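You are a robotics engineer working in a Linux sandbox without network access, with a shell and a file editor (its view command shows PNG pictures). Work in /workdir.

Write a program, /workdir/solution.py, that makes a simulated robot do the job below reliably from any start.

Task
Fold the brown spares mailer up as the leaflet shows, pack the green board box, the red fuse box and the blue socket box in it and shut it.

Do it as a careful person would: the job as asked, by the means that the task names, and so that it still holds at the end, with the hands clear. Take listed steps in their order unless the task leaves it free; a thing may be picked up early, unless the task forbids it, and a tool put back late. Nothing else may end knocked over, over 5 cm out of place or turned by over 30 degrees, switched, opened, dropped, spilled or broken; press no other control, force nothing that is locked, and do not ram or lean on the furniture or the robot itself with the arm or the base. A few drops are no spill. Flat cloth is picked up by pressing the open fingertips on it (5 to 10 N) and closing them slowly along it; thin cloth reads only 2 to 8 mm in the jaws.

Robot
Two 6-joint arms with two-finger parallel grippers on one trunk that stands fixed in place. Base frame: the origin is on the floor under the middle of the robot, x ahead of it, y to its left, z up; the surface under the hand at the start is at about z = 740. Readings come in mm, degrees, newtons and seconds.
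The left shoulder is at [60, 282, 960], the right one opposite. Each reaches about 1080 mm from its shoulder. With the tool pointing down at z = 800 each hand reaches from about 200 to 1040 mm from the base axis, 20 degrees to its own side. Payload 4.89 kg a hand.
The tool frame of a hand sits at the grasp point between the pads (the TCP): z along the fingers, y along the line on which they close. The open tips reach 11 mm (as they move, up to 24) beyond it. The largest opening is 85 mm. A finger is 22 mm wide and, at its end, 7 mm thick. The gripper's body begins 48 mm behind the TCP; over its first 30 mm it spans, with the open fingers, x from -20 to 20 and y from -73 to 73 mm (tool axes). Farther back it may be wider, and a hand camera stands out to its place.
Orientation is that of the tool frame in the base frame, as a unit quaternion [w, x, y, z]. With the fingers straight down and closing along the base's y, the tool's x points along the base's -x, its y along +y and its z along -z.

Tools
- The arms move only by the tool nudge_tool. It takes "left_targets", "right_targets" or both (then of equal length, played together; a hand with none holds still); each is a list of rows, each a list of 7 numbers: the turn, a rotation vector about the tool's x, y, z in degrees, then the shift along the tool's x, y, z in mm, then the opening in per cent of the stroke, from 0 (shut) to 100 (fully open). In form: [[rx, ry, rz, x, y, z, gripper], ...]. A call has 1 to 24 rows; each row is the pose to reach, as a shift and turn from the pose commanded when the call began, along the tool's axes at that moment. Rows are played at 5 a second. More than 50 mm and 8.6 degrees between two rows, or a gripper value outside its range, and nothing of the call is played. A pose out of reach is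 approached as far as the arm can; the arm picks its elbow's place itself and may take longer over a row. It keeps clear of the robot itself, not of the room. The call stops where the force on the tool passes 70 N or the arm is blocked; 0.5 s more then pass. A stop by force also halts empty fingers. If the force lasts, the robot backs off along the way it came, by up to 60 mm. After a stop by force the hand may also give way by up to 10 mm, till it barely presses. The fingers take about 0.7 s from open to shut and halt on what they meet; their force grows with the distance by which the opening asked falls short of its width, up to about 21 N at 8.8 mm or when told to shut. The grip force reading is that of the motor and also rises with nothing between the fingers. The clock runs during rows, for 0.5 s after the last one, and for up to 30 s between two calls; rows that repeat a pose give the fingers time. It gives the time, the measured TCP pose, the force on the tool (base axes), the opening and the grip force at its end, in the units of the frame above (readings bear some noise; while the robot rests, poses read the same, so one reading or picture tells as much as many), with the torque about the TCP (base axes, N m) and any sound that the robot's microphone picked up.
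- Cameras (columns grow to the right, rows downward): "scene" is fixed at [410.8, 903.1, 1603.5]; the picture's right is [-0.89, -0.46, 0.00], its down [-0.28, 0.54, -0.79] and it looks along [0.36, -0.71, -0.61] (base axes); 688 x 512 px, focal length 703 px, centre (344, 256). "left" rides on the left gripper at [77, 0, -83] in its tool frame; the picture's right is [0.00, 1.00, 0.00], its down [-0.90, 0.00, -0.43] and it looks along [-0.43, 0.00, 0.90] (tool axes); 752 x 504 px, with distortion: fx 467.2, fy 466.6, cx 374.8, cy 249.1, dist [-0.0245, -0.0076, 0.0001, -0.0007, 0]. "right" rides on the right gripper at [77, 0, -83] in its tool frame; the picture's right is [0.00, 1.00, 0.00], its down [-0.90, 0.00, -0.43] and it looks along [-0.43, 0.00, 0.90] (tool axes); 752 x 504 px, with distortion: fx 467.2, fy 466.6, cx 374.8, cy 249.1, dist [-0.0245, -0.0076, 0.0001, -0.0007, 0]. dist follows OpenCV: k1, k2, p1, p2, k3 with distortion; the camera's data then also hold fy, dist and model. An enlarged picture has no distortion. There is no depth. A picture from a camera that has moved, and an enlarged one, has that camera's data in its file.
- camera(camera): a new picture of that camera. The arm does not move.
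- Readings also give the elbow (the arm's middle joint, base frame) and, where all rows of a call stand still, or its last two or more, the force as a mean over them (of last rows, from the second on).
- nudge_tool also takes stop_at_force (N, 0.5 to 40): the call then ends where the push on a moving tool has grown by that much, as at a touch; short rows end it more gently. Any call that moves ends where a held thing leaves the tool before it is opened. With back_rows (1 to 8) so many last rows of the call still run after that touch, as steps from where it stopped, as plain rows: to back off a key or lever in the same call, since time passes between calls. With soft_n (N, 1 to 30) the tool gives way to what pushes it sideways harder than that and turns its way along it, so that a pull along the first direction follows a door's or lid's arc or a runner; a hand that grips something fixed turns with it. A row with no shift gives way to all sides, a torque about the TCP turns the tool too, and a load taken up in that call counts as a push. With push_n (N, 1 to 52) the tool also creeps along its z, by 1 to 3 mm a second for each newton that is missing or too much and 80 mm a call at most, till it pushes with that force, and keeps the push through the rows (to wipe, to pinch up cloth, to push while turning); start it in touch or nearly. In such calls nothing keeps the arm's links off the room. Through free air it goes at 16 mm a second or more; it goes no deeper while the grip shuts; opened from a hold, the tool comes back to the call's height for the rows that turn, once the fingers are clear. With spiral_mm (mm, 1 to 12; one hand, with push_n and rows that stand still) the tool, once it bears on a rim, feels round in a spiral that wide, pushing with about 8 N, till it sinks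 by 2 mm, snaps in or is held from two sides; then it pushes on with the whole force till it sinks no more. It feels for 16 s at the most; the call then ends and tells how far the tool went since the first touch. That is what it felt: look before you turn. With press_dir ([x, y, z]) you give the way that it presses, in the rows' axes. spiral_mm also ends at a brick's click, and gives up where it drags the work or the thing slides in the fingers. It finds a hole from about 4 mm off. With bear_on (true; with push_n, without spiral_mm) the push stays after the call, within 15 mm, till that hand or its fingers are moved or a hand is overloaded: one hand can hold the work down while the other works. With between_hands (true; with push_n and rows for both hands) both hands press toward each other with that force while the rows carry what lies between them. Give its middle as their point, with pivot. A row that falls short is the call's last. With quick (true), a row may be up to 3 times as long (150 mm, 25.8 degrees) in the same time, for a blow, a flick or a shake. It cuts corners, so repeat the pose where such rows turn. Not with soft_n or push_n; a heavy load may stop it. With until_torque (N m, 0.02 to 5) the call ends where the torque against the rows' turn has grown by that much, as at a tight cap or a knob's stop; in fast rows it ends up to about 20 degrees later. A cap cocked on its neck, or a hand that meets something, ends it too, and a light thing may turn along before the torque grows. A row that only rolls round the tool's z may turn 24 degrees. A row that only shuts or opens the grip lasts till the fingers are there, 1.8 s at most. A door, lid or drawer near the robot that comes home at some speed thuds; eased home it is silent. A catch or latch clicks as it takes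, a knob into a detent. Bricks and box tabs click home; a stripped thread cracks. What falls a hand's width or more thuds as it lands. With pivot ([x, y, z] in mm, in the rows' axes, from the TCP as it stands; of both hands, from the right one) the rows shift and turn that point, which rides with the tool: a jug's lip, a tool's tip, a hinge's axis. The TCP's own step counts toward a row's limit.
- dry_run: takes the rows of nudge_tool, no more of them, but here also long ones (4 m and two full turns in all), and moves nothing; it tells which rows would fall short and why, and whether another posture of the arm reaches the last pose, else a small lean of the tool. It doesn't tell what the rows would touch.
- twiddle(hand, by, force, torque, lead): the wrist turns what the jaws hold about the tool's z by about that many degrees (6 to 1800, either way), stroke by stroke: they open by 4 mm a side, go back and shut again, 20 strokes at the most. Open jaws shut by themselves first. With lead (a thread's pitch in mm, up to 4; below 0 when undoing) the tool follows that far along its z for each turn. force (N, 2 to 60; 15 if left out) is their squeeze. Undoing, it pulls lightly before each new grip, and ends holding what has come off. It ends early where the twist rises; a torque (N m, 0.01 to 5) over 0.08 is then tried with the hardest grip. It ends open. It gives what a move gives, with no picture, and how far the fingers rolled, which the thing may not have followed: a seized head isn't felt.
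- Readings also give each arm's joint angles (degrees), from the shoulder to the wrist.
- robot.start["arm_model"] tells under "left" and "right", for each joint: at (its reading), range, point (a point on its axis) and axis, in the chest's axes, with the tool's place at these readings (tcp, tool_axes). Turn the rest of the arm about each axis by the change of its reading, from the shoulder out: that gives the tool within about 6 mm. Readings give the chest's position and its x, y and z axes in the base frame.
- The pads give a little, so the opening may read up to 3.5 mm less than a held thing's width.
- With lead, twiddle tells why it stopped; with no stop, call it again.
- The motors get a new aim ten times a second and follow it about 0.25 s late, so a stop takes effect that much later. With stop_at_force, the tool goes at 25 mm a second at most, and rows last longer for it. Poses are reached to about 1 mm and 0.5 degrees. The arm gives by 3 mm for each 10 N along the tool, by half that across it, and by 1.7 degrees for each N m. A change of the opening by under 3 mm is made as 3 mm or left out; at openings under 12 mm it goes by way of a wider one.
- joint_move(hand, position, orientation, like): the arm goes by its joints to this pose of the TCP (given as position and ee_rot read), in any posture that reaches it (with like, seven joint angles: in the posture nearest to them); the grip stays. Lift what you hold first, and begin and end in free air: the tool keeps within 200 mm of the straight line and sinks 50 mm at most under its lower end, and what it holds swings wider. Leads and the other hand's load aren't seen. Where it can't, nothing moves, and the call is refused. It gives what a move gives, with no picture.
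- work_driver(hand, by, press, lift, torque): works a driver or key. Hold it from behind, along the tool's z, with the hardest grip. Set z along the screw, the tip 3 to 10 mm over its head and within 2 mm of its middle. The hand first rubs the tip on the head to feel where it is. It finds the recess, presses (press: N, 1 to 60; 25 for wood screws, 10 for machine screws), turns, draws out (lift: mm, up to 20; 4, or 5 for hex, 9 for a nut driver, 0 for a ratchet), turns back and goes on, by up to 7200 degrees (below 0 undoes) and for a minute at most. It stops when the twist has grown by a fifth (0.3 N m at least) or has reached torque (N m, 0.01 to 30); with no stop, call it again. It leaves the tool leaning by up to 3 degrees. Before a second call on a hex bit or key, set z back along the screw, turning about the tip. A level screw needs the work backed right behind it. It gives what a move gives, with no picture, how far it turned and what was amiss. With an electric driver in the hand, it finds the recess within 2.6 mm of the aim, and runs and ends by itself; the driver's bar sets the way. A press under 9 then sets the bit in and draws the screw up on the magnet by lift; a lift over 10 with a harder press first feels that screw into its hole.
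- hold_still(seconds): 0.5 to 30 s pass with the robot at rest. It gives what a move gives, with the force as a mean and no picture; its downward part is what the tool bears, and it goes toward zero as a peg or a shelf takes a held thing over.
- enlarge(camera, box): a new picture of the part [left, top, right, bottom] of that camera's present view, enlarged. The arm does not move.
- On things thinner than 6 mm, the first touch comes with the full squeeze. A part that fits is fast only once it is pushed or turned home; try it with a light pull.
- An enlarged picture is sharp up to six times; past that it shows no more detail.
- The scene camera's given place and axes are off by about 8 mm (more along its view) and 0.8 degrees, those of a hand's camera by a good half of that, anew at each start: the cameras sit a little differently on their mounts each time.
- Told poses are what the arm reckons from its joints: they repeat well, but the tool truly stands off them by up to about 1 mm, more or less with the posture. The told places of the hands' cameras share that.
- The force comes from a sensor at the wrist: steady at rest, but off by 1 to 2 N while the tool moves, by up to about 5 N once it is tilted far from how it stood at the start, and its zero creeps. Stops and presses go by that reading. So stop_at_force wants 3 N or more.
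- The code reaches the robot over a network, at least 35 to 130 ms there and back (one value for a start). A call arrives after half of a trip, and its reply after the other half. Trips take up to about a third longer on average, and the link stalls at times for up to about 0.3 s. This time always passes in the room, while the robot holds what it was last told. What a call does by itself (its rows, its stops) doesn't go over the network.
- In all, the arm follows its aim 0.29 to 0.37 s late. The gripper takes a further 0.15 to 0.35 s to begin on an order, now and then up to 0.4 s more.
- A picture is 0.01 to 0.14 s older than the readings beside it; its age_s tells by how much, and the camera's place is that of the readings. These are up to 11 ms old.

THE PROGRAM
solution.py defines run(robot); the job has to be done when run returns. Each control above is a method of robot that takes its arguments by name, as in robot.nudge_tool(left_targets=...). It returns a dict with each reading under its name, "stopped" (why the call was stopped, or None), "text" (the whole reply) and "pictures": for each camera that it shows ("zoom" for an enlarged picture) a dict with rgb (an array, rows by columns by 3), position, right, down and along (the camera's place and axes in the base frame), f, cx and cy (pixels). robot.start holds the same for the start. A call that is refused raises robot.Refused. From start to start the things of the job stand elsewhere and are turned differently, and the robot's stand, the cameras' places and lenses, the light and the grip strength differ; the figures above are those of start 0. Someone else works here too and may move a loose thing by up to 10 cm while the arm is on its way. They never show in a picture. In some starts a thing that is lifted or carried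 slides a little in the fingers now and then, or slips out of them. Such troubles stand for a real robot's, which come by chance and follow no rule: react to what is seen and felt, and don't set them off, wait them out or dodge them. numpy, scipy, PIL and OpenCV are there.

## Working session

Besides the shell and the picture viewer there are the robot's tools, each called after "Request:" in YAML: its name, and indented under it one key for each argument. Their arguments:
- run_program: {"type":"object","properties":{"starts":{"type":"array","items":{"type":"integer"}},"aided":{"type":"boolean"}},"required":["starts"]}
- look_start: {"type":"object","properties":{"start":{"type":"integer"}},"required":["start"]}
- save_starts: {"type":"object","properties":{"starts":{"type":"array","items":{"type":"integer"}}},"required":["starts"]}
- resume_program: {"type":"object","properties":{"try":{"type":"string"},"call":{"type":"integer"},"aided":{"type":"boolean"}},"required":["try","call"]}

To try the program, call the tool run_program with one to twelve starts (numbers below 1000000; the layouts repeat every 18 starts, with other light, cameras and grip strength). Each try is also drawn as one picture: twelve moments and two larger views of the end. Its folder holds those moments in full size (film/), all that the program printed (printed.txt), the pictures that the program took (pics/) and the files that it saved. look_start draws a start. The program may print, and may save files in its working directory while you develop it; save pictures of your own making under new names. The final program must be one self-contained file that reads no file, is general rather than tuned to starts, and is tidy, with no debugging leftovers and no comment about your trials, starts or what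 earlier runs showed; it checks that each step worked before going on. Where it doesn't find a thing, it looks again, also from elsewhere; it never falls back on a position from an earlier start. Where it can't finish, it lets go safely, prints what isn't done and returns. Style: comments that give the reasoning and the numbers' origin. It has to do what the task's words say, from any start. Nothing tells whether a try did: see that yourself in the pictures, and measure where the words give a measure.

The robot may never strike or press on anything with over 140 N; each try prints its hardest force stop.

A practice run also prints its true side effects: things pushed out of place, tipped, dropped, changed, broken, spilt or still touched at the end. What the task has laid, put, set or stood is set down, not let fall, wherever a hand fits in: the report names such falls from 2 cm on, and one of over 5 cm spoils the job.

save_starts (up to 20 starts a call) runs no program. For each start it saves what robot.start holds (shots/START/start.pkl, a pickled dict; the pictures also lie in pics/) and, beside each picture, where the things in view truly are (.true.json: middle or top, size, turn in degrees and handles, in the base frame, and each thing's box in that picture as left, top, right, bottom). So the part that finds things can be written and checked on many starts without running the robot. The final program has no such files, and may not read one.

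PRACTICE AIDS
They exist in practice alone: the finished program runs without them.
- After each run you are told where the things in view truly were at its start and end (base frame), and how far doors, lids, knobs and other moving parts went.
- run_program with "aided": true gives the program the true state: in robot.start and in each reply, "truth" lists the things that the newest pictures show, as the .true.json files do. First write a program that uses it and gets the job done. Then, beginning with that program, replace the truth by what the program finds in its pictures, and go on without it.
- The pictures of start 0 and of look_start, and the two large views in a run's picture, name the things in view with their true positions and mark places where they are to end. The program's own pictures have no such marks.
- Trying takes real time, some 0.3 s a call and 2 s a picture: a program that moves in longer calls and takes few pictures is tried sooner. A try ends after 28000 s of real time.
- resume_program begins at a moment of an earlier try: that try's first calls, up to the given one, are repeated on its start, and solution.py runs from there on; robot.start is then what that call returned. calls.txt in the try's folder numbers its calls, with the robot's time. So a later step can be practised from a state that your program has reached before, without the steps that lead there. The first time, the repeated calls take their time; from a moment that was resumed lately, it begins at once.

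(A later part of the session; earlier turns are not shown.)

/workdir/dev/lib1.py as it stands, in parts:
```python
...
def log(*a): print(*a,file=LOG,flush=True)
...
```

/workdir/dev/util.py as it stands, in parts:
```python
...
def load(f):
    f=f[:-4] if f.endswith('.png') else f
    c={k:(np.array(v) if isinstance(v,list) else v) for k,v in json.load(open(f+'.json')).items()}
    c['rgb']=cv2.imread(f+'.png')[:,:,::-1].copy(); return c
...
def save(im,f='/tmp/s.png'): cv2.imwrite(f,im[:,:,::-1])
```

```bash
cd /workdir; cat dev/util.py dev/geo.py dev/sheet.py; ls shots/0 shots/0/pics; python3 - <<'E'
import json,pickle
t=json.load(open('shots/0/pics/000_right.true.json'))
print(type(t))
for x in (t if isinstance(t,list) else t.get('things',t))[:30]: print(x)
s=pickle.load(open('shots/0/start.pkl','rb'))
print(s.keys()); print({k:(v if k!='rgb' else v.shape) for k,v in s['pictures']['left'].items()}); print({k:(v if k!='rgb' else v.shape) for k,v in s['pictures']['scene'].items()})
print(s['arm_model'])
E
```

```text
import json,numpy as np,cv2,glob
exec(open('/workdir/dev/lib0.py').read())
def load(f):
    f=f[:-4] if f.endswith('.png') else f
    c={k:(np.array(v) if isinstance(v,list) else v) for k,v in json.load(open(f+'.json')).items()}
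    c['rgb']=cv2.imread(f+'.png')[:,:,::-1].copy(); return c
def ortho(c,O,U,V,ur,vr,s):
    u=np.arange(ur[0],ur[1],1/s); v=np.arange(vr[1],vr[0],-1/s)
    uu,vv=np.meshgrid(u,v)
    P=np.array(O)+uu.reshape(-1,1)*np.array(U)+vv.reshape(-1,1)*np.array(V)
    m=project(c,P).astype(np.float32).reshape(len(v),len(u),2)
    return cv2.remap(c['rgb'],m[...,0],m[...,1],cv2.INTER_CUBIC)
def grid(im,ur,vr,s,d=10,lab=2):
    im=im.copy(); o=im.copy()
    for u in range(int(np.ceil(ur[0]/d)*d),int(ur[1]),d):
        x=int(round((u-ur[0])*s)); cv2.line(o,(x,0),(x,im.shape[0]),(255,0,0) if u%(5*d)==0 else (255,255,0),1)
    for v in range(int(np.ceil(vr[0]/d)*d),int(vr[1]),d):
        y=int(round((vr[1]-v)*s)); cv2.line(o,(0,y),(im.shape[1],y),(255,0,0) if v%(5*d)==0 else (255,255,0),1)
    im=cv2.addWeighted(im,.6,o,.4,0)
    for u in range(int(np.ceil(ur[0]/d/lab)*d*lab),int(ur[1]),d*lab):
        cv2.putText(im,str(u),(int((u-ur[0])*s)-10,12),0,.4,(255,0,255),1)
    for v in range(int(np.ceil(vr[0]/d/lab)*d*lab),int(vr[1]),d*lab):
        cv2.putText(im,str(v),(0,int((vr[1]-v)*s)+4),0,.4,(255,0,255),1)
    return im
def save(im,f='/tmp/s.png'): cv2.imwrite(f,im[:,:,::-1])
import sys,os,numpy as np,math,cv2
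exec(open('/workdir/dev/lib0.py').read())
exec(open('/workdir/dev/lib1.py').read().replace("open('log.txt','w')","sys.stdout"))
from scipy.spatial import ConvexHull
def rect(x0,x1,y0,y1): return [(x0,y0),(x1,y0),(x1,y1),(x0,y1)]
def sym(p): return p+[(-x,y) for x,y in p[::-1]]
EAR=[(90,57.5),(138,57),(140.5,60),(140.5,98),(115,112),(91,113)]
WING=[(82,117.5),(97,121),(110,130),(122,143),(135,164),(135,195),(82,213)]
PAN={'base':(None,None,None,rect(-93,93,-54,54)),
 'fw':('base',(0,-54),(-1,0,0),rect(-90.5,90.5,-115,-54)),
 'bw':('base',(0,54),(1,0,0),rect(-90.5,90.5,54,115)),
 'lid':('bw',(0,115),(1,0,0),rect(-82.5,82.5,115,219.7)),
 'tf':('lid',(0,219.7),(1,0,0),sym([(78.5,219.7),(78.5,256),(72.6,270),(58.5,276)]))}
for s,n in ((1,'r'),(-1,'l')):
    M=lambda p,e=1:[(s*x,e*y) for x,y in p]; ax=(0,-s,0)
    PAN[n+'fe']=('fw',(s*90,0),ax,M(EAR,-1)); PAN[n+'be']=('bw',(s*90,0),ax,M(EAR))
    PAN[n+'ow']=('base',(s*93,0),ax,M(rect(93,154.3,-55,55)))
    PAN[n+'wt']=(n+'ow',(s*154.3,0),ax,M(rect(154.3,161.1,-54,54)))
    PAN[n+'iw']=(n+'wt',(s*161.1,0),ax,M([(161.1,-52.5),(221,-49),(221,49),(161.1,52.5)]))
    PAN[n+'lw']=('lid',(s*82,0),ax,M(WING))
def frames(A):
    F={}
    for k,(par,o,ax,poly) in PAN.items():
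        if par is None: F[k]=(np.eye(3),np.zeros(3)); continue
        R0,t0=F[par]; o=np.array([*o,1.5]); R=rot(ax,A.get(k,0))
        F[k]=(R0@R,R0@(o-R@o)+t0)
    return F
PTS={}
for k,v in PAN.items():
    poly=np.array(v[3],np.float32); lo=poly.min(0); hi=poly.max(0)
    g=[(x,y) for x in np.arange(lo[0],hi[0],2.5) for y in np.arange(lo[1],hi[1],2.5) if cv2.pointPolygonTest(poly,(x,y),False)>0]
    for a,b_ in zip(poly,np.roll(poly,1,0)): g+=list(np.linspace(a,b_,int(np.linalg.norm(a-b_)/1.5)+2))
    PTS[k]=np.c_[np.array(g),np.full(len(g),1.5)]
def pieces(w):
    t=reach(w); P={}; a=w/2; o=w/85
    def ex(yh,x,sg): return [(sx*x,sg*y,t-h) for y,h in yh for sx in(1,-1)]
    for sg,n in ((1,'+'),(-1,'-')):
        P['pad'+n]=ex([(a,0),(a+6.5,0),(a+6.5,37),(a,37)],11,sg)
        P['back'+n]=ex([(a+6,6.5),(a+13,6.5),(a+13,45),(a+6,45)],11,sg)
        P['foll'+n]=ex([(a+6,37),(a+18,34),(a+33,45),(a+33,56),(a+6,56)],13.5,sg)
        P['link'+n]=ex([(a+6,52),(a+33,52),(63+12*o,82-(24-t)),(63+12*o,100-(24-t)),(10,110-(24-t))],19.5,sg)
    P['palm']=[(x,y,24-h) for x in(-19.5,19.5) for y,h in((20,74),(-20,74),(42,122),(-42,122))]
    P['body']=[(37.5*cd(q),37.5*sd(q),24-h) for q in range(0,360,30) for h in(105,170)]
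    P['wrist']=[(46*cd(q),46*sd(q),24-h) for q in range(0,360,30) for h in(170,320)]
    P['cam']=[(x,y,24-h) for x in(62,102) for y in(-20,20) for h in(100,138)]
    P['block']=[(x,y,24-h) for x in(-30,-55) for y in(-22,22) for h in(105,148)]
    return {k:np.array(v) for k,v in P.items()}
_c={}
def hulls(w):
    w=round(w)
    if w not in _c: _c[w]={k:(v,np.unique(np.round(ConvexHull(v).equations,5),axis=0)) for k,v in pieces(w).items()}
    return _c[w]
class B0(Blank):
    def __init__(s): s.R=np.eye(3); s.O=np.zeros(3)
BB=B0()
def clear(pose,A,lim=8,edge=None,other=None):
    p,R,g=pose; F=frames(A); out={}
    for n,(v,eq) in hulls(g*.85).items():
        for k,(Rk,tk) in F.items():
            q=(PTS[k]@Rk.T+tk-p)@R; d=(q@eq[:,:3].T+eq[:,3]).max(1).min()-1.5
            if d<lim and d<out.get(k,(99,))[0]: out[k]=(d,n)
        W=v@R.T+p
        if edge is not None: W=W[W[:,1]>edge]
        if len(W) and W[:,2].min()<min(lim,out.get('table',(99,))[0]): out['table']=(W[:,2].min(),n)
        if other is not None:
            for n2,(v2,_) in hulls(other[2]*.85).items():
                V=np.array([a+(b_-a)*f for a in v2 for b_ in v2 for f in(0,.25,.5)]); q=(V@other[1].T+other[0]-p)@R
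                d=(q@eq[:,:3].T+eq[:,3]).max(1).min()
                if d<min(25,out.get('other',(99,))[0]): out['other']=(d,n+'/'+n2)
    return ' '.join('%s:%s %.0f'%(k,n,d) for k,(d,n) in out.items())
#!/usr/bin/env python3
"""sheet.py RUN [glob] [cols] [width] [from] [to] -> /tmp/s.png"""
import sys,glob,os
from PIL import Image, ImageDraw
run=sys.argv[1]
if not os.path.isdir(run):
    run=sorted(glob.glob('/workdir/runs/*'))[-1] if run=='last' else sorted(glob.glob('/workdir/runs/%s*'%run))[-1]
pat=sys.argv[2] if len(sys.argv)>2 else '*'
cols=int(sys.argv[3]) if len(sys.argv)>3 else 3
w=int(sys.argv[4]) if len(sys.argv)>4 else 520
fs=sorted(f for p in pat.split(',') for f in glob.glob(run+'/pics/'+p+'.png') if not os.path.basename(f).startswith('000'))
a=int(sys.argv[5]) if len(sys.argv)>5 else 0
b=int(sys.argv[6]) if len(sys.argv)>6 else len(fs)
print(run,len(fs)); fs=fs[a:b]
h=int(w*0.72)
W=Image.new('RGB',(cols*w,((len(fs)+cols-1)//cols)*h),'white')
for i,f in enumerate(fs):
    im=Image.open(f).convert('RGB'); s=min(w/im.width,h/im.height); im=im.resize((int(im.width*s),int(im.height*s)),Image.LANCZOS)
    d=ImageDraw.Draw(im); d.rectangle([0,0,64,12],fill='white'); d.text((2,0),os.path.basename(f)[:-4],fill='red')
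    W.paste(im,((i%cols)*w,(i//cols)*h))
if fs: W.save('/tmp/s.png')
shots/0:
pics
start.pkl

shots/0/pics:
000_left.json
000_left.png
000_left.true.json
000_right.json
000_right.png
000_right.true.json
000_scene.json
000_scene.png
000_scene.true.json
<class 'dict'>
{'name': 'brown spares mailer', 'centre': [733.0, 28.0, 741.0], 'size': [186.0, 108.0, 3.0], 'yaw': -97.0, 'tilt': 0, 'foot_top_z': [740.0, 743.0], 'box': [561, 248, 761, 383]}
{'name': 'green board box', 'centre': [936.0, 244.0, 748.0], 'size': [75.0, 46.0, 16.0], 'yaw': 158.0, 'tilt': 0, 'foot_top_z': [740.0, 756.0]}
{'name': 'brown spares mailer inside', 'top': [737.0, 27.0, 743.0], 'size': [142.0, 81.0], 'yaw': -97.0}
{'name': 'red fuse box', 'centre': [762.0, -258.0, 748.0], 'size': [50.0, 34.0, 16.0], 'yaw': -60.0, 'tilt': 0, 'foot_top_z': [740.0, 756.0], 'box': [300, 319, 372, 382]}
{'name': 'blue socket box', 'centre': [898.0, -198.0, 748.0], 'size': [55.0, 36.0, 16.0], 'yaw': -15.0, 'tilt': 0, 'foot_top_z': [740.0, 756.0], 'box': [377, 436, 430, 494]}
{'name': 'brown spares mailer right inner wall', 'centre': [709.0, -162.0, 741.0], 'handles': [[706.0, -184.0, 741.0]], 'moves': 'turns', 'axis': [-0.99, 0.13, 0.0], 'pivot': [713.0, -132.0, 741.0], 'now': 0.0, 'shut_open': [90.0, 0.0], 'box': [408, 235, 507, 350]}
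{'name': 'brown spares mailer left inner wall', 'centre': [758.0, 217.0, 741.0], 'handles': [[760.0, 239.0, 741.0]], 'moves': 'turns', 'axis': [0.99, -0.13, 0.0], 'pivot': [754.0, 187.0, 741.0], 'now': 0.0, 'shut_open': [90.0, 0.0]}
{'name': 'brown spares mailer left front ear', 'centre': [665.0, 151.0, 741.0], 'handles': [[672.0, 168.0, 741.0]], 'moves': 'turns', 'axis': [0.99, -0.13, 0.0], 'pivot': [660.0, 127.0, 741.0], 'now': -0.0, 'shut_open': [90.0, 0.0]}
{'name': 'brown spares mailer right wall top', 'centre': [713.0, -129.0, 741.0], 'moves': 'turns', 'axis': [-0.99, 0.13, 0.0], 'pivot': [714.0, -126.0, 741.0], 'now': 0.0, 'shut_open': [90.0, 0.0], 'box': [477, 242, 514, 351]}
{'name': 'brown spares mailer right front ear', 'centre': [637.0, -75.0, 741.0], 'handles': [[638.0, -93.0, 741.0]], 'moves': 'turns', 'axis': [-0.99, 0.13, 0.0], 'pivot': [637.0, -51.0, 741.0], 'now': -0.0, 'shut_open': [90.0, 0.0], 'box': [536, 174, 623, 247]}
{'name': 'brown spares mailer left wall top', 'centre': [753.0, 184.0, 741.0], 'moves': 'turns', 'axis': [0.99, -0.13, 0.0], 'pivot': [753.0, 181.0, 741.0], 'now': 0.0, 'shut_open': [90.0, 0.0]}
{'name': 'brown spares mailer right outer wall', 'centre': [718.0, -96.0, 741.0], 'moves': 'turns', 'axis': [-0.99, 0.13, 0.0], 'pivot': [722.0, -65.0, 741.0], 'now': -0.0, 'shut_open': [90.0, 0.0], 'box': [482, 237, 592, 362]}
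{'name': 'brown spares mailer left outer wall', 'centre': [749.0, 151.0, 741.0], 'moves': 'turns', 'axis': [0.99, -0.13, 0.0], 'pivot': [745.0, 120.0, 741.0], 'now': -0.0, 'shut_open': [90.0, 0.0], 'box': [746, 358, 761, 383]}
{'name': 'brown spares mailer right back ear', 'centre': [801.0, -96.0, 741.0], 'handles': [[795.0, -113.0, 741.0]], 'moves': 'turns', 'axis': [-0.99, 0.13, 0.0], 'pivot': [807.0, -72.0, 741.0], 'now': 0.0, 'shut_open': [90.0, 0.0], 'box': [487, 357, 551, 412]}
{'name': 'brown spares mailer left back ear', 'centre': [830.0, 130.0, 741.0], 'handles': [[829.0, 148.0, 741.0]], 'moves': 'turns', 'axis': [0.99, -0.13, 0.0], 'pivot': [829.0, 106.0, 741.0], 'now': 0.0, 'shut_open': [90.0, 0.0], 'box': [715, 381, 760, 429]}
{'name': 'brown spares mailer front wall', 'centre': [650.0, 38.0, 741.0], 'moves': 'turns', 'axis': [0.13, 0.99, 0.0], 'pivot': [680.0, 34.0, 741.0], 'now': 0.0, 'shut_open': [90.0, 0.0], 'box': [595, 173, 761, 272]}
dict_keys(['stopped', 'text', 'clock', 'left_position', 'left_ee_rot', 'left_wrist_force', 'left_moment', 'left_grip_width', 'left_finger_force', 'left_joint angles', 'left_elbow', 'right_position', 'right_ee_rot', 'right_wrist_force', 'right_moment', 'right_grip_width', 'right_finger_force', 'right_joint angles', 'right_elbow', 'chest position', 'chest axes', 'pictures', 'arm_model'])
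{'position': array([ 569.3,  287. , 1075.5]), 'right': array([ 7.0e-04,  1.0e+00, -1.3e-03]), 'down': array([ 9.023e-01, -1.000e-04,  4.311e-01]), 'along': array([ 0.4311, -0.0015, -0.9023]), 'f': 467.2, 'cx': 374.8, 'cy': 249.1, 'fy': 466.6, 'dist': array([-0.0245, -0.0076,  0.0001, -0.0007,  0.    ]), 'model': 'radial', 'age_s': 0.092, 'rgb': (504, 752, 3)}
{'position': array([ 410.8,  903.1, 1603.5]), 'right': array([-0.8903, -0.4554,  0.    ]), 'down': array([-0.2775,  0.5425, -0.7929]), 'along': array([ 0.3611, -0.7059, -0.6094]), 'f': 703.4, 'cx': 344.0, 'cy': 256.0, 'age_s': 0.107, 'rgb': (512, 688, 3)}
{'left': {'at': [-0.11, 16.04, 0.0, 93.95, 109.99, 89.95, -0.07], 'range': [[-170.0, 170.0], [-95.0, 112.0], [0.0, 0.0], [2.0, 164.0], [-66.0, 273.0], [-170.0, 170.0], [-175.0, 175.0]], 'point': [[60.0, 420.0, 0.0], [60.3, 282.0, 0.0], [60.3, 282.0, 0.0], [177.4, 413.2, 408.5], [545.8, 413.9, 274.5], [546.1, 286.9, 274.5], [646.1, 287.0, 174.5]], 'axis': [[0.0, 0.0, -1.0], [-0.0019, 1.0, 0.0], [0.0, 0.0, 0.0], [-0.0019, 1.0, 0.0], [0.0019, -1.0, 0.0], [1.0, 0.0019, 0.0], [0.0, 0.0009, 1.0]], 'slides': [False, False, False, False, False, False, False], 'tcp': [646.1, 286.9, 32.4], 'tool_axes': [[-1.0, -0.0007, 0.0], [-0.0007, 1.0, -0.0009], [0.0, -0.0009, -1.0]]}, 'right': {'at': [6.46, 12.09, 0.0, 100.46, 112.52, 89.99, 6.48], 'range': [[-170.0, 170.0], [-95.0, 112.0], [0.0, 0.0], [2.0, 164.0], [-66.0, 273.0], [-170.0, 170.0], [-175.0, 175.0]], 'point': [[60.0, -420.0, 0.0], [44.5, -282.9, 0.0], [44.5, -282.9, 0.0], [147.7, -403.0, 415.6], [507.4, -362.3, 265.2], [493.1, -236.1, 265.2], [592.4, -224.8, 165.2]], 'axis': [[0.0, 0.0, 1.0], [-0.1125, 0.9937, 0.0], [0.0, 0.0, 0.0], [-0.1125, 0.9937, 0.0], [0.1125, -0.9937, 0.0], [-0.9937, -0.1125, 0.0005], [-0.0005, 0.0001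, -1.0]], 'slides': [False, False, False, False, False, False, False], 'tcp': [592.4, -224.8, 23.1], 'tool_axes': [[-1.0, 0.0003, 0.0005], [0.0003, 1.0, 0.0001], [-0.0005, 0.0001, -1.0]]}}
```

View /workdir/start0/pics/000_scene.png

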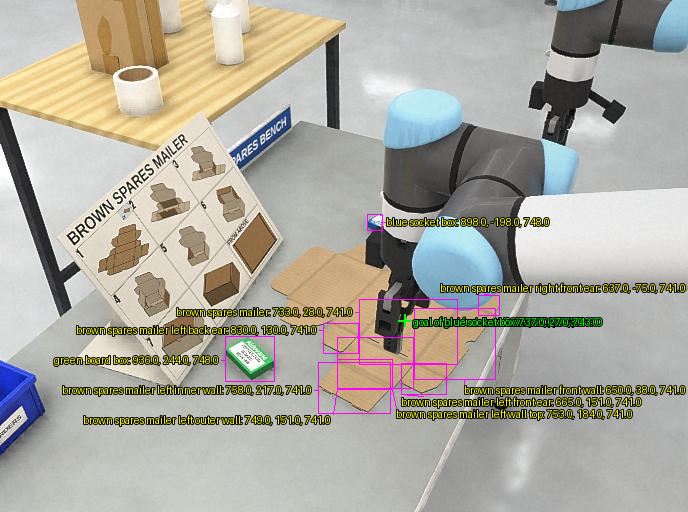

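```bash
cd /workdir; python3 - <<'E'
from PIL import Image
W=Image.new('RGB',(6*300,6*201))
for i in range(18):
    for j,c in enumerate(('left','right')):
        im=Image.open(f'shots/{i}/pics/000_{c}.png').resize((300,201),Image.LANCZOS)
        W.paste(im,(((i%3)*2+j)*300,(i//3)*201))
W.save('/tmp/s.png')
E
```

```text
(no output)
```

View /tmp/s.png

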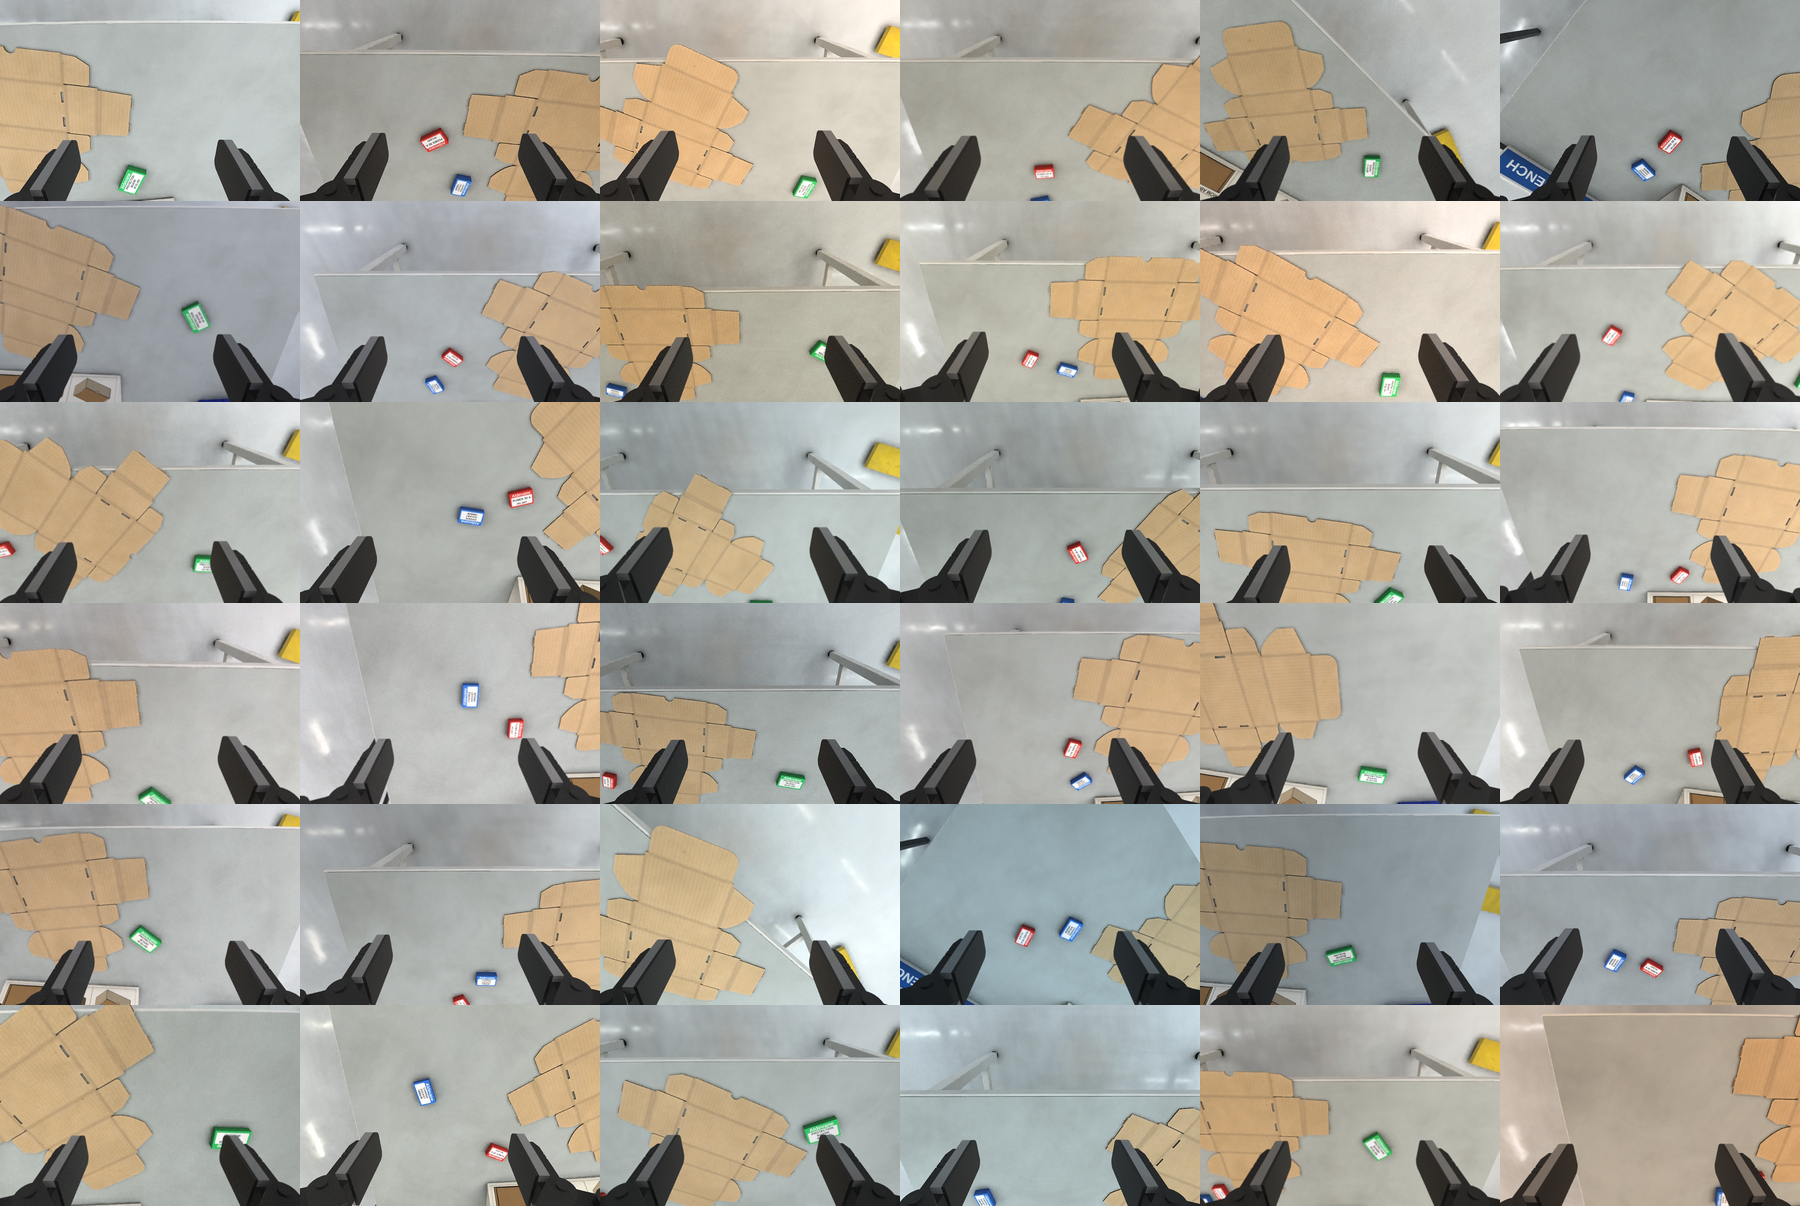

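```bash
cd /workdir; cat > /tmp/t.py <<'E'
exec(open('/workdir/dev/util.py').read())
np.set_printoptions(precision=2)
for i in range(18):
  for c in ('left','right','scene'):
    cam=load(f'shots/{i}/pics/000_{c}')
    t=json.load(open(f'shots/{i}/pics/000_{c}.true.json')); t=t['things'] if 'things' in t else t
    L=np.log(cv2.GaussianBlur(cam['rgb'].astype(np.float32),(0,0),1)+8)
    h,w,_=L.shape
    f=L[::4,::4].reshape(-1,3); f=f[f.mean(1)>np.log(70)]
    ch=f-f.mean(1,keepdims=True)
    med=np.median(ch,0)
    o=f'{i:2d} {c:5s} med R-B {med[0]-med[2]:.2f} G-R {med[1]-med[0]:.2f} '
    rb=ch[:,0]-ch[:,2]
    o+=' pct %s'%np.percentile(rb,[2,20,50,80,98])
    for x in t:
        if 'box' in x and x['name'].endswith(' box'):
            l,tp,r,b=x['box']; q=L[max(0,tp):b,max(0,l):r].reshape(-1,3)
            if len(q)<10: continue
            q=q-med
            if x['name'][0]=='g': v=q[:,1]-np.maximum(q[:,0],q[:,2]); v2=q[:,1]-q[:,0]
            if x['name'][0]=='r': v=q[:,0]-np.maximum(q[:,1],q[:,2]); v2=q[:,0]-q[:,1]
            if x['name'][0]=='b': v=q[:,2]-np.maximum(q[:,0],q[:,1]); v2=q[:,2]-q[:,0]
            o+=' %s %.2f/%.2f'%(x['name'][0],np.percentile(v,90),np.percentile(v2,90))
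    if c!='scene' or i<6: print(o)
E
python3 /tmp/t.py
```

```text
 0 left  med R-B -0.02 G-R 0.03  pct [-0.05 -0.03 -0.02  0.37  0.41] g 0.53/0.85
 0 right med R-B 0.05 G-R -0.00  pct [0.01 0.03 0.05 0.22 0.48] r 1.03/1.03 b 0.55/1.01
 0 scene med R-B 0.02 G-R 0.01  pct [-0.42 -0.    0.02  0.11  0.57] g 0.48/0.74 b 0.48/0.89
 1 left  med R-B 0.11 G-R -0.03  pct [0.07 0.09 0.11 0.51 0.54] g 0.53/0.82 b -0.00/0.01
 1 right med R-B 0.07 G-R -0.01  pct [0.03 0.05 0.07 0.1  0.5 ] r 1.10/1.10 b 0.56/1.00
 1 scene med R-B 0.09 G-R -0.02  pct [-0.36  0.06  0.09  0.18  0.65] g 0.43/0.65 r 0.89/0.89 b 0.49/0.82
 2 left  med R-B 0.02 G-R 0.02  pct [-0.02 -0.01  0.02  0.44  0.48] g 0.51/0.83
 2 right med R-B -0.02 G-R 0.03  pct [-0.08 -0.02 -0.02 -0.01  0.42] r 1.04/1.04 b 0.55/0.99
 2 scene med R-B -0.03 G-R 0.05  pct [-0.47 -0.05 -0.03  0.07  0.5 ] g 0.49/0.79 r 0.74/0.74 b 0.44/0.73
 3 left  med R-B -0.06 G-R 0.03  pct [-0.09 -0.07 -0.06  0.34  0.37] g 0.44/0.75
 3 right med R-B -0.04 G-R 0.02  pct [-0.07 -0.06 -0.04 -0.01  0.38] r 1.04/1.04 b 0.55/1.00
 3 scene med R-B -0.03 G-R 0.02  pct [-0.48 -0.05 -0.03  0.05  0.98] g 0.46/0.73 r 0.76/0.76 b 0.39/0.67
 4 left  med R-B 0.11 G-R -0.02  pct [0.07 0.09 0.11 0.15 0.56] g 0.55/0.86 b 0.56/1.04
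 4 right med R-B 0.08 G-R -0.00  pct [0.03 0.05 0.07 0.46 0.52] r 1.01/1.01 b 0.54/0.98
 4 scene med R-B 0.09 G-R -0.00  pct [-0.41  0.07  0.09  0.15  0.73] g 0.50/0.73 r 1.12/1.12 b 0.53/0.93
 5 left  med R-B 0.12 G-R -0.05  pct [0.08 0.11 0.12 0.53 0.56] g 0.53/0.84 b 0.48/0.81
 5 right med R-B 0.04 G-R 0.00  pct [0.01 0.02 0.04 0.32 0.47] g 0.52/0.77 r 0.81/0.81 b 0.56/1.03
 5 scene med R-B 0.12 G-R -0.03  pct [-0.24  0.09  0.12  0.14  0.58] g 0.45/0.72 r 0.86/0.86 b 0.47/0.80
 6 left  med R-B 0.01 G-R 0.02  pct [-0.02 -0.01  0.01  0.41  0.44] g 0.54/0.88 r 1.13/1.13
 6 right med R-B 0.01 G-R 0.02  pct [-0.02  0.01  0.01  0.02  0.44] r 1.05/1.05 b 0.53/0.98
 7 left  med R-B -0.04 G-R 0.05  pct [-0.07 -0.05 -0.04  0.01  0.41] g 0.55/0.89 r 1.16/1.16
 7 right med R-B -0.02 G-R 0.04  pct [-0.05 -0.03 -0.02 -0.    0.42] r 1.01/1.01 b 0.57/1.07
 8 left  med R-B 0.01 G-R 0.02  pct [-0.03 -0.01  0.01  0.04  0.44] g 0.55/0.89
 8 right med R-B 0.02 G-R 0.01  pct [-0.01  0.01  0.02  0.15  0.44] r 1.05/1.05 b 0.55/0.98
 9 left  med R-B 0.03 G-R -0.01  pct [-0.01  0.01  0.02  0.43  0.46] g 0.54/0.91
 9 right med R-B 0.01 G-R 0.01  pct [-0.02 -0.    0.01  0.01  0.42] r 1.02/1.02 b 0.51/0.97
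10 left  med R-B -0.03 G-R 0.04  pct [-0.07 -0.05 -0.03  0.    0.4 ] g 0.54/0.90 r 1.13/1.13
10 right med R-B 0.01 G-R 0.01  pct [-0.02 -0.    0.01  0.4   0.44] r 1.01/1.01 b 0.52/0.90
11 left  med R-B 0.01 G-R 0.01  pct [-0.02  0.    0.01  0.42  0.44] g 0.54/0.88
11 right med R-B 0.05 G-R -0.00  pct [0.02 0.03 0.05 0.06 0.48] r 1.05/1.05 b 0.54/0.98
12 left  med R-B -0.01 G-R 0.01  pct [-0.03 -0.01 -0.01  0.4   0.43] g 0.51/0.84
12 right med R-B -0.01 G-R 0.02  pct [-0.04 -0.03 -0.01 -0.    0.41] r 1.07/1.07 b 0.58/1.10
13 left  med R-B -0.04 G-R 0.05  pct [-0.07 -0.06 -0.04  0.37  0.39]
13 right med R-B -0.16 G-R 0.13  pct [-0.18 -0.16 -0.16 -0.15  0.26] r 0.95/0.95 b 0.50/0.91
14 left  med R-B -0.10 G-R 0.07  pct [-0.12 -0.1  -0.1   0.31  0.34] g 0.52/0.88
14 right med R-B -0.07 G-R 0.05  pct [-0.1  -0.08 -0.07 -0.05  0.35] r 1.09/1.09 b 0.53/1.00
15 left  med R-B 0.00 G-R 0.03  pct [-0.02 -0.01  0.    0.42  0.44] g 0.53/0.92
15 right med R-B 0.02 G-R 0.02  pct [-0.    0.01  0.02  0.03  0.45] r 1.06/1.06 b 0.53/1.01
16 left  med R-B -0.04 G-R 0.05  pct [-0.07 -0.05 -0.04  0.36  0.39] g 0.51/0.85 r 1.11/1.11
16 right med R-B -0.09 G-R 0.07  pct [-0.12 -0.1  -0.09 -0.07  0.33] b 0.56/1.06
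17 left  med R-B 0.06 G-R -0.01  pct [0.02 0.04 0.06 0.12 0.51] g 0.49/0.76 r 1.11/1.11 b 0.56/1.02
17 right med R-B 0.19 G-R -0.08  pct [0.14 0.17 0.19 0.2  0.62] r 1.00/1.00 b 0.55/1.00
```

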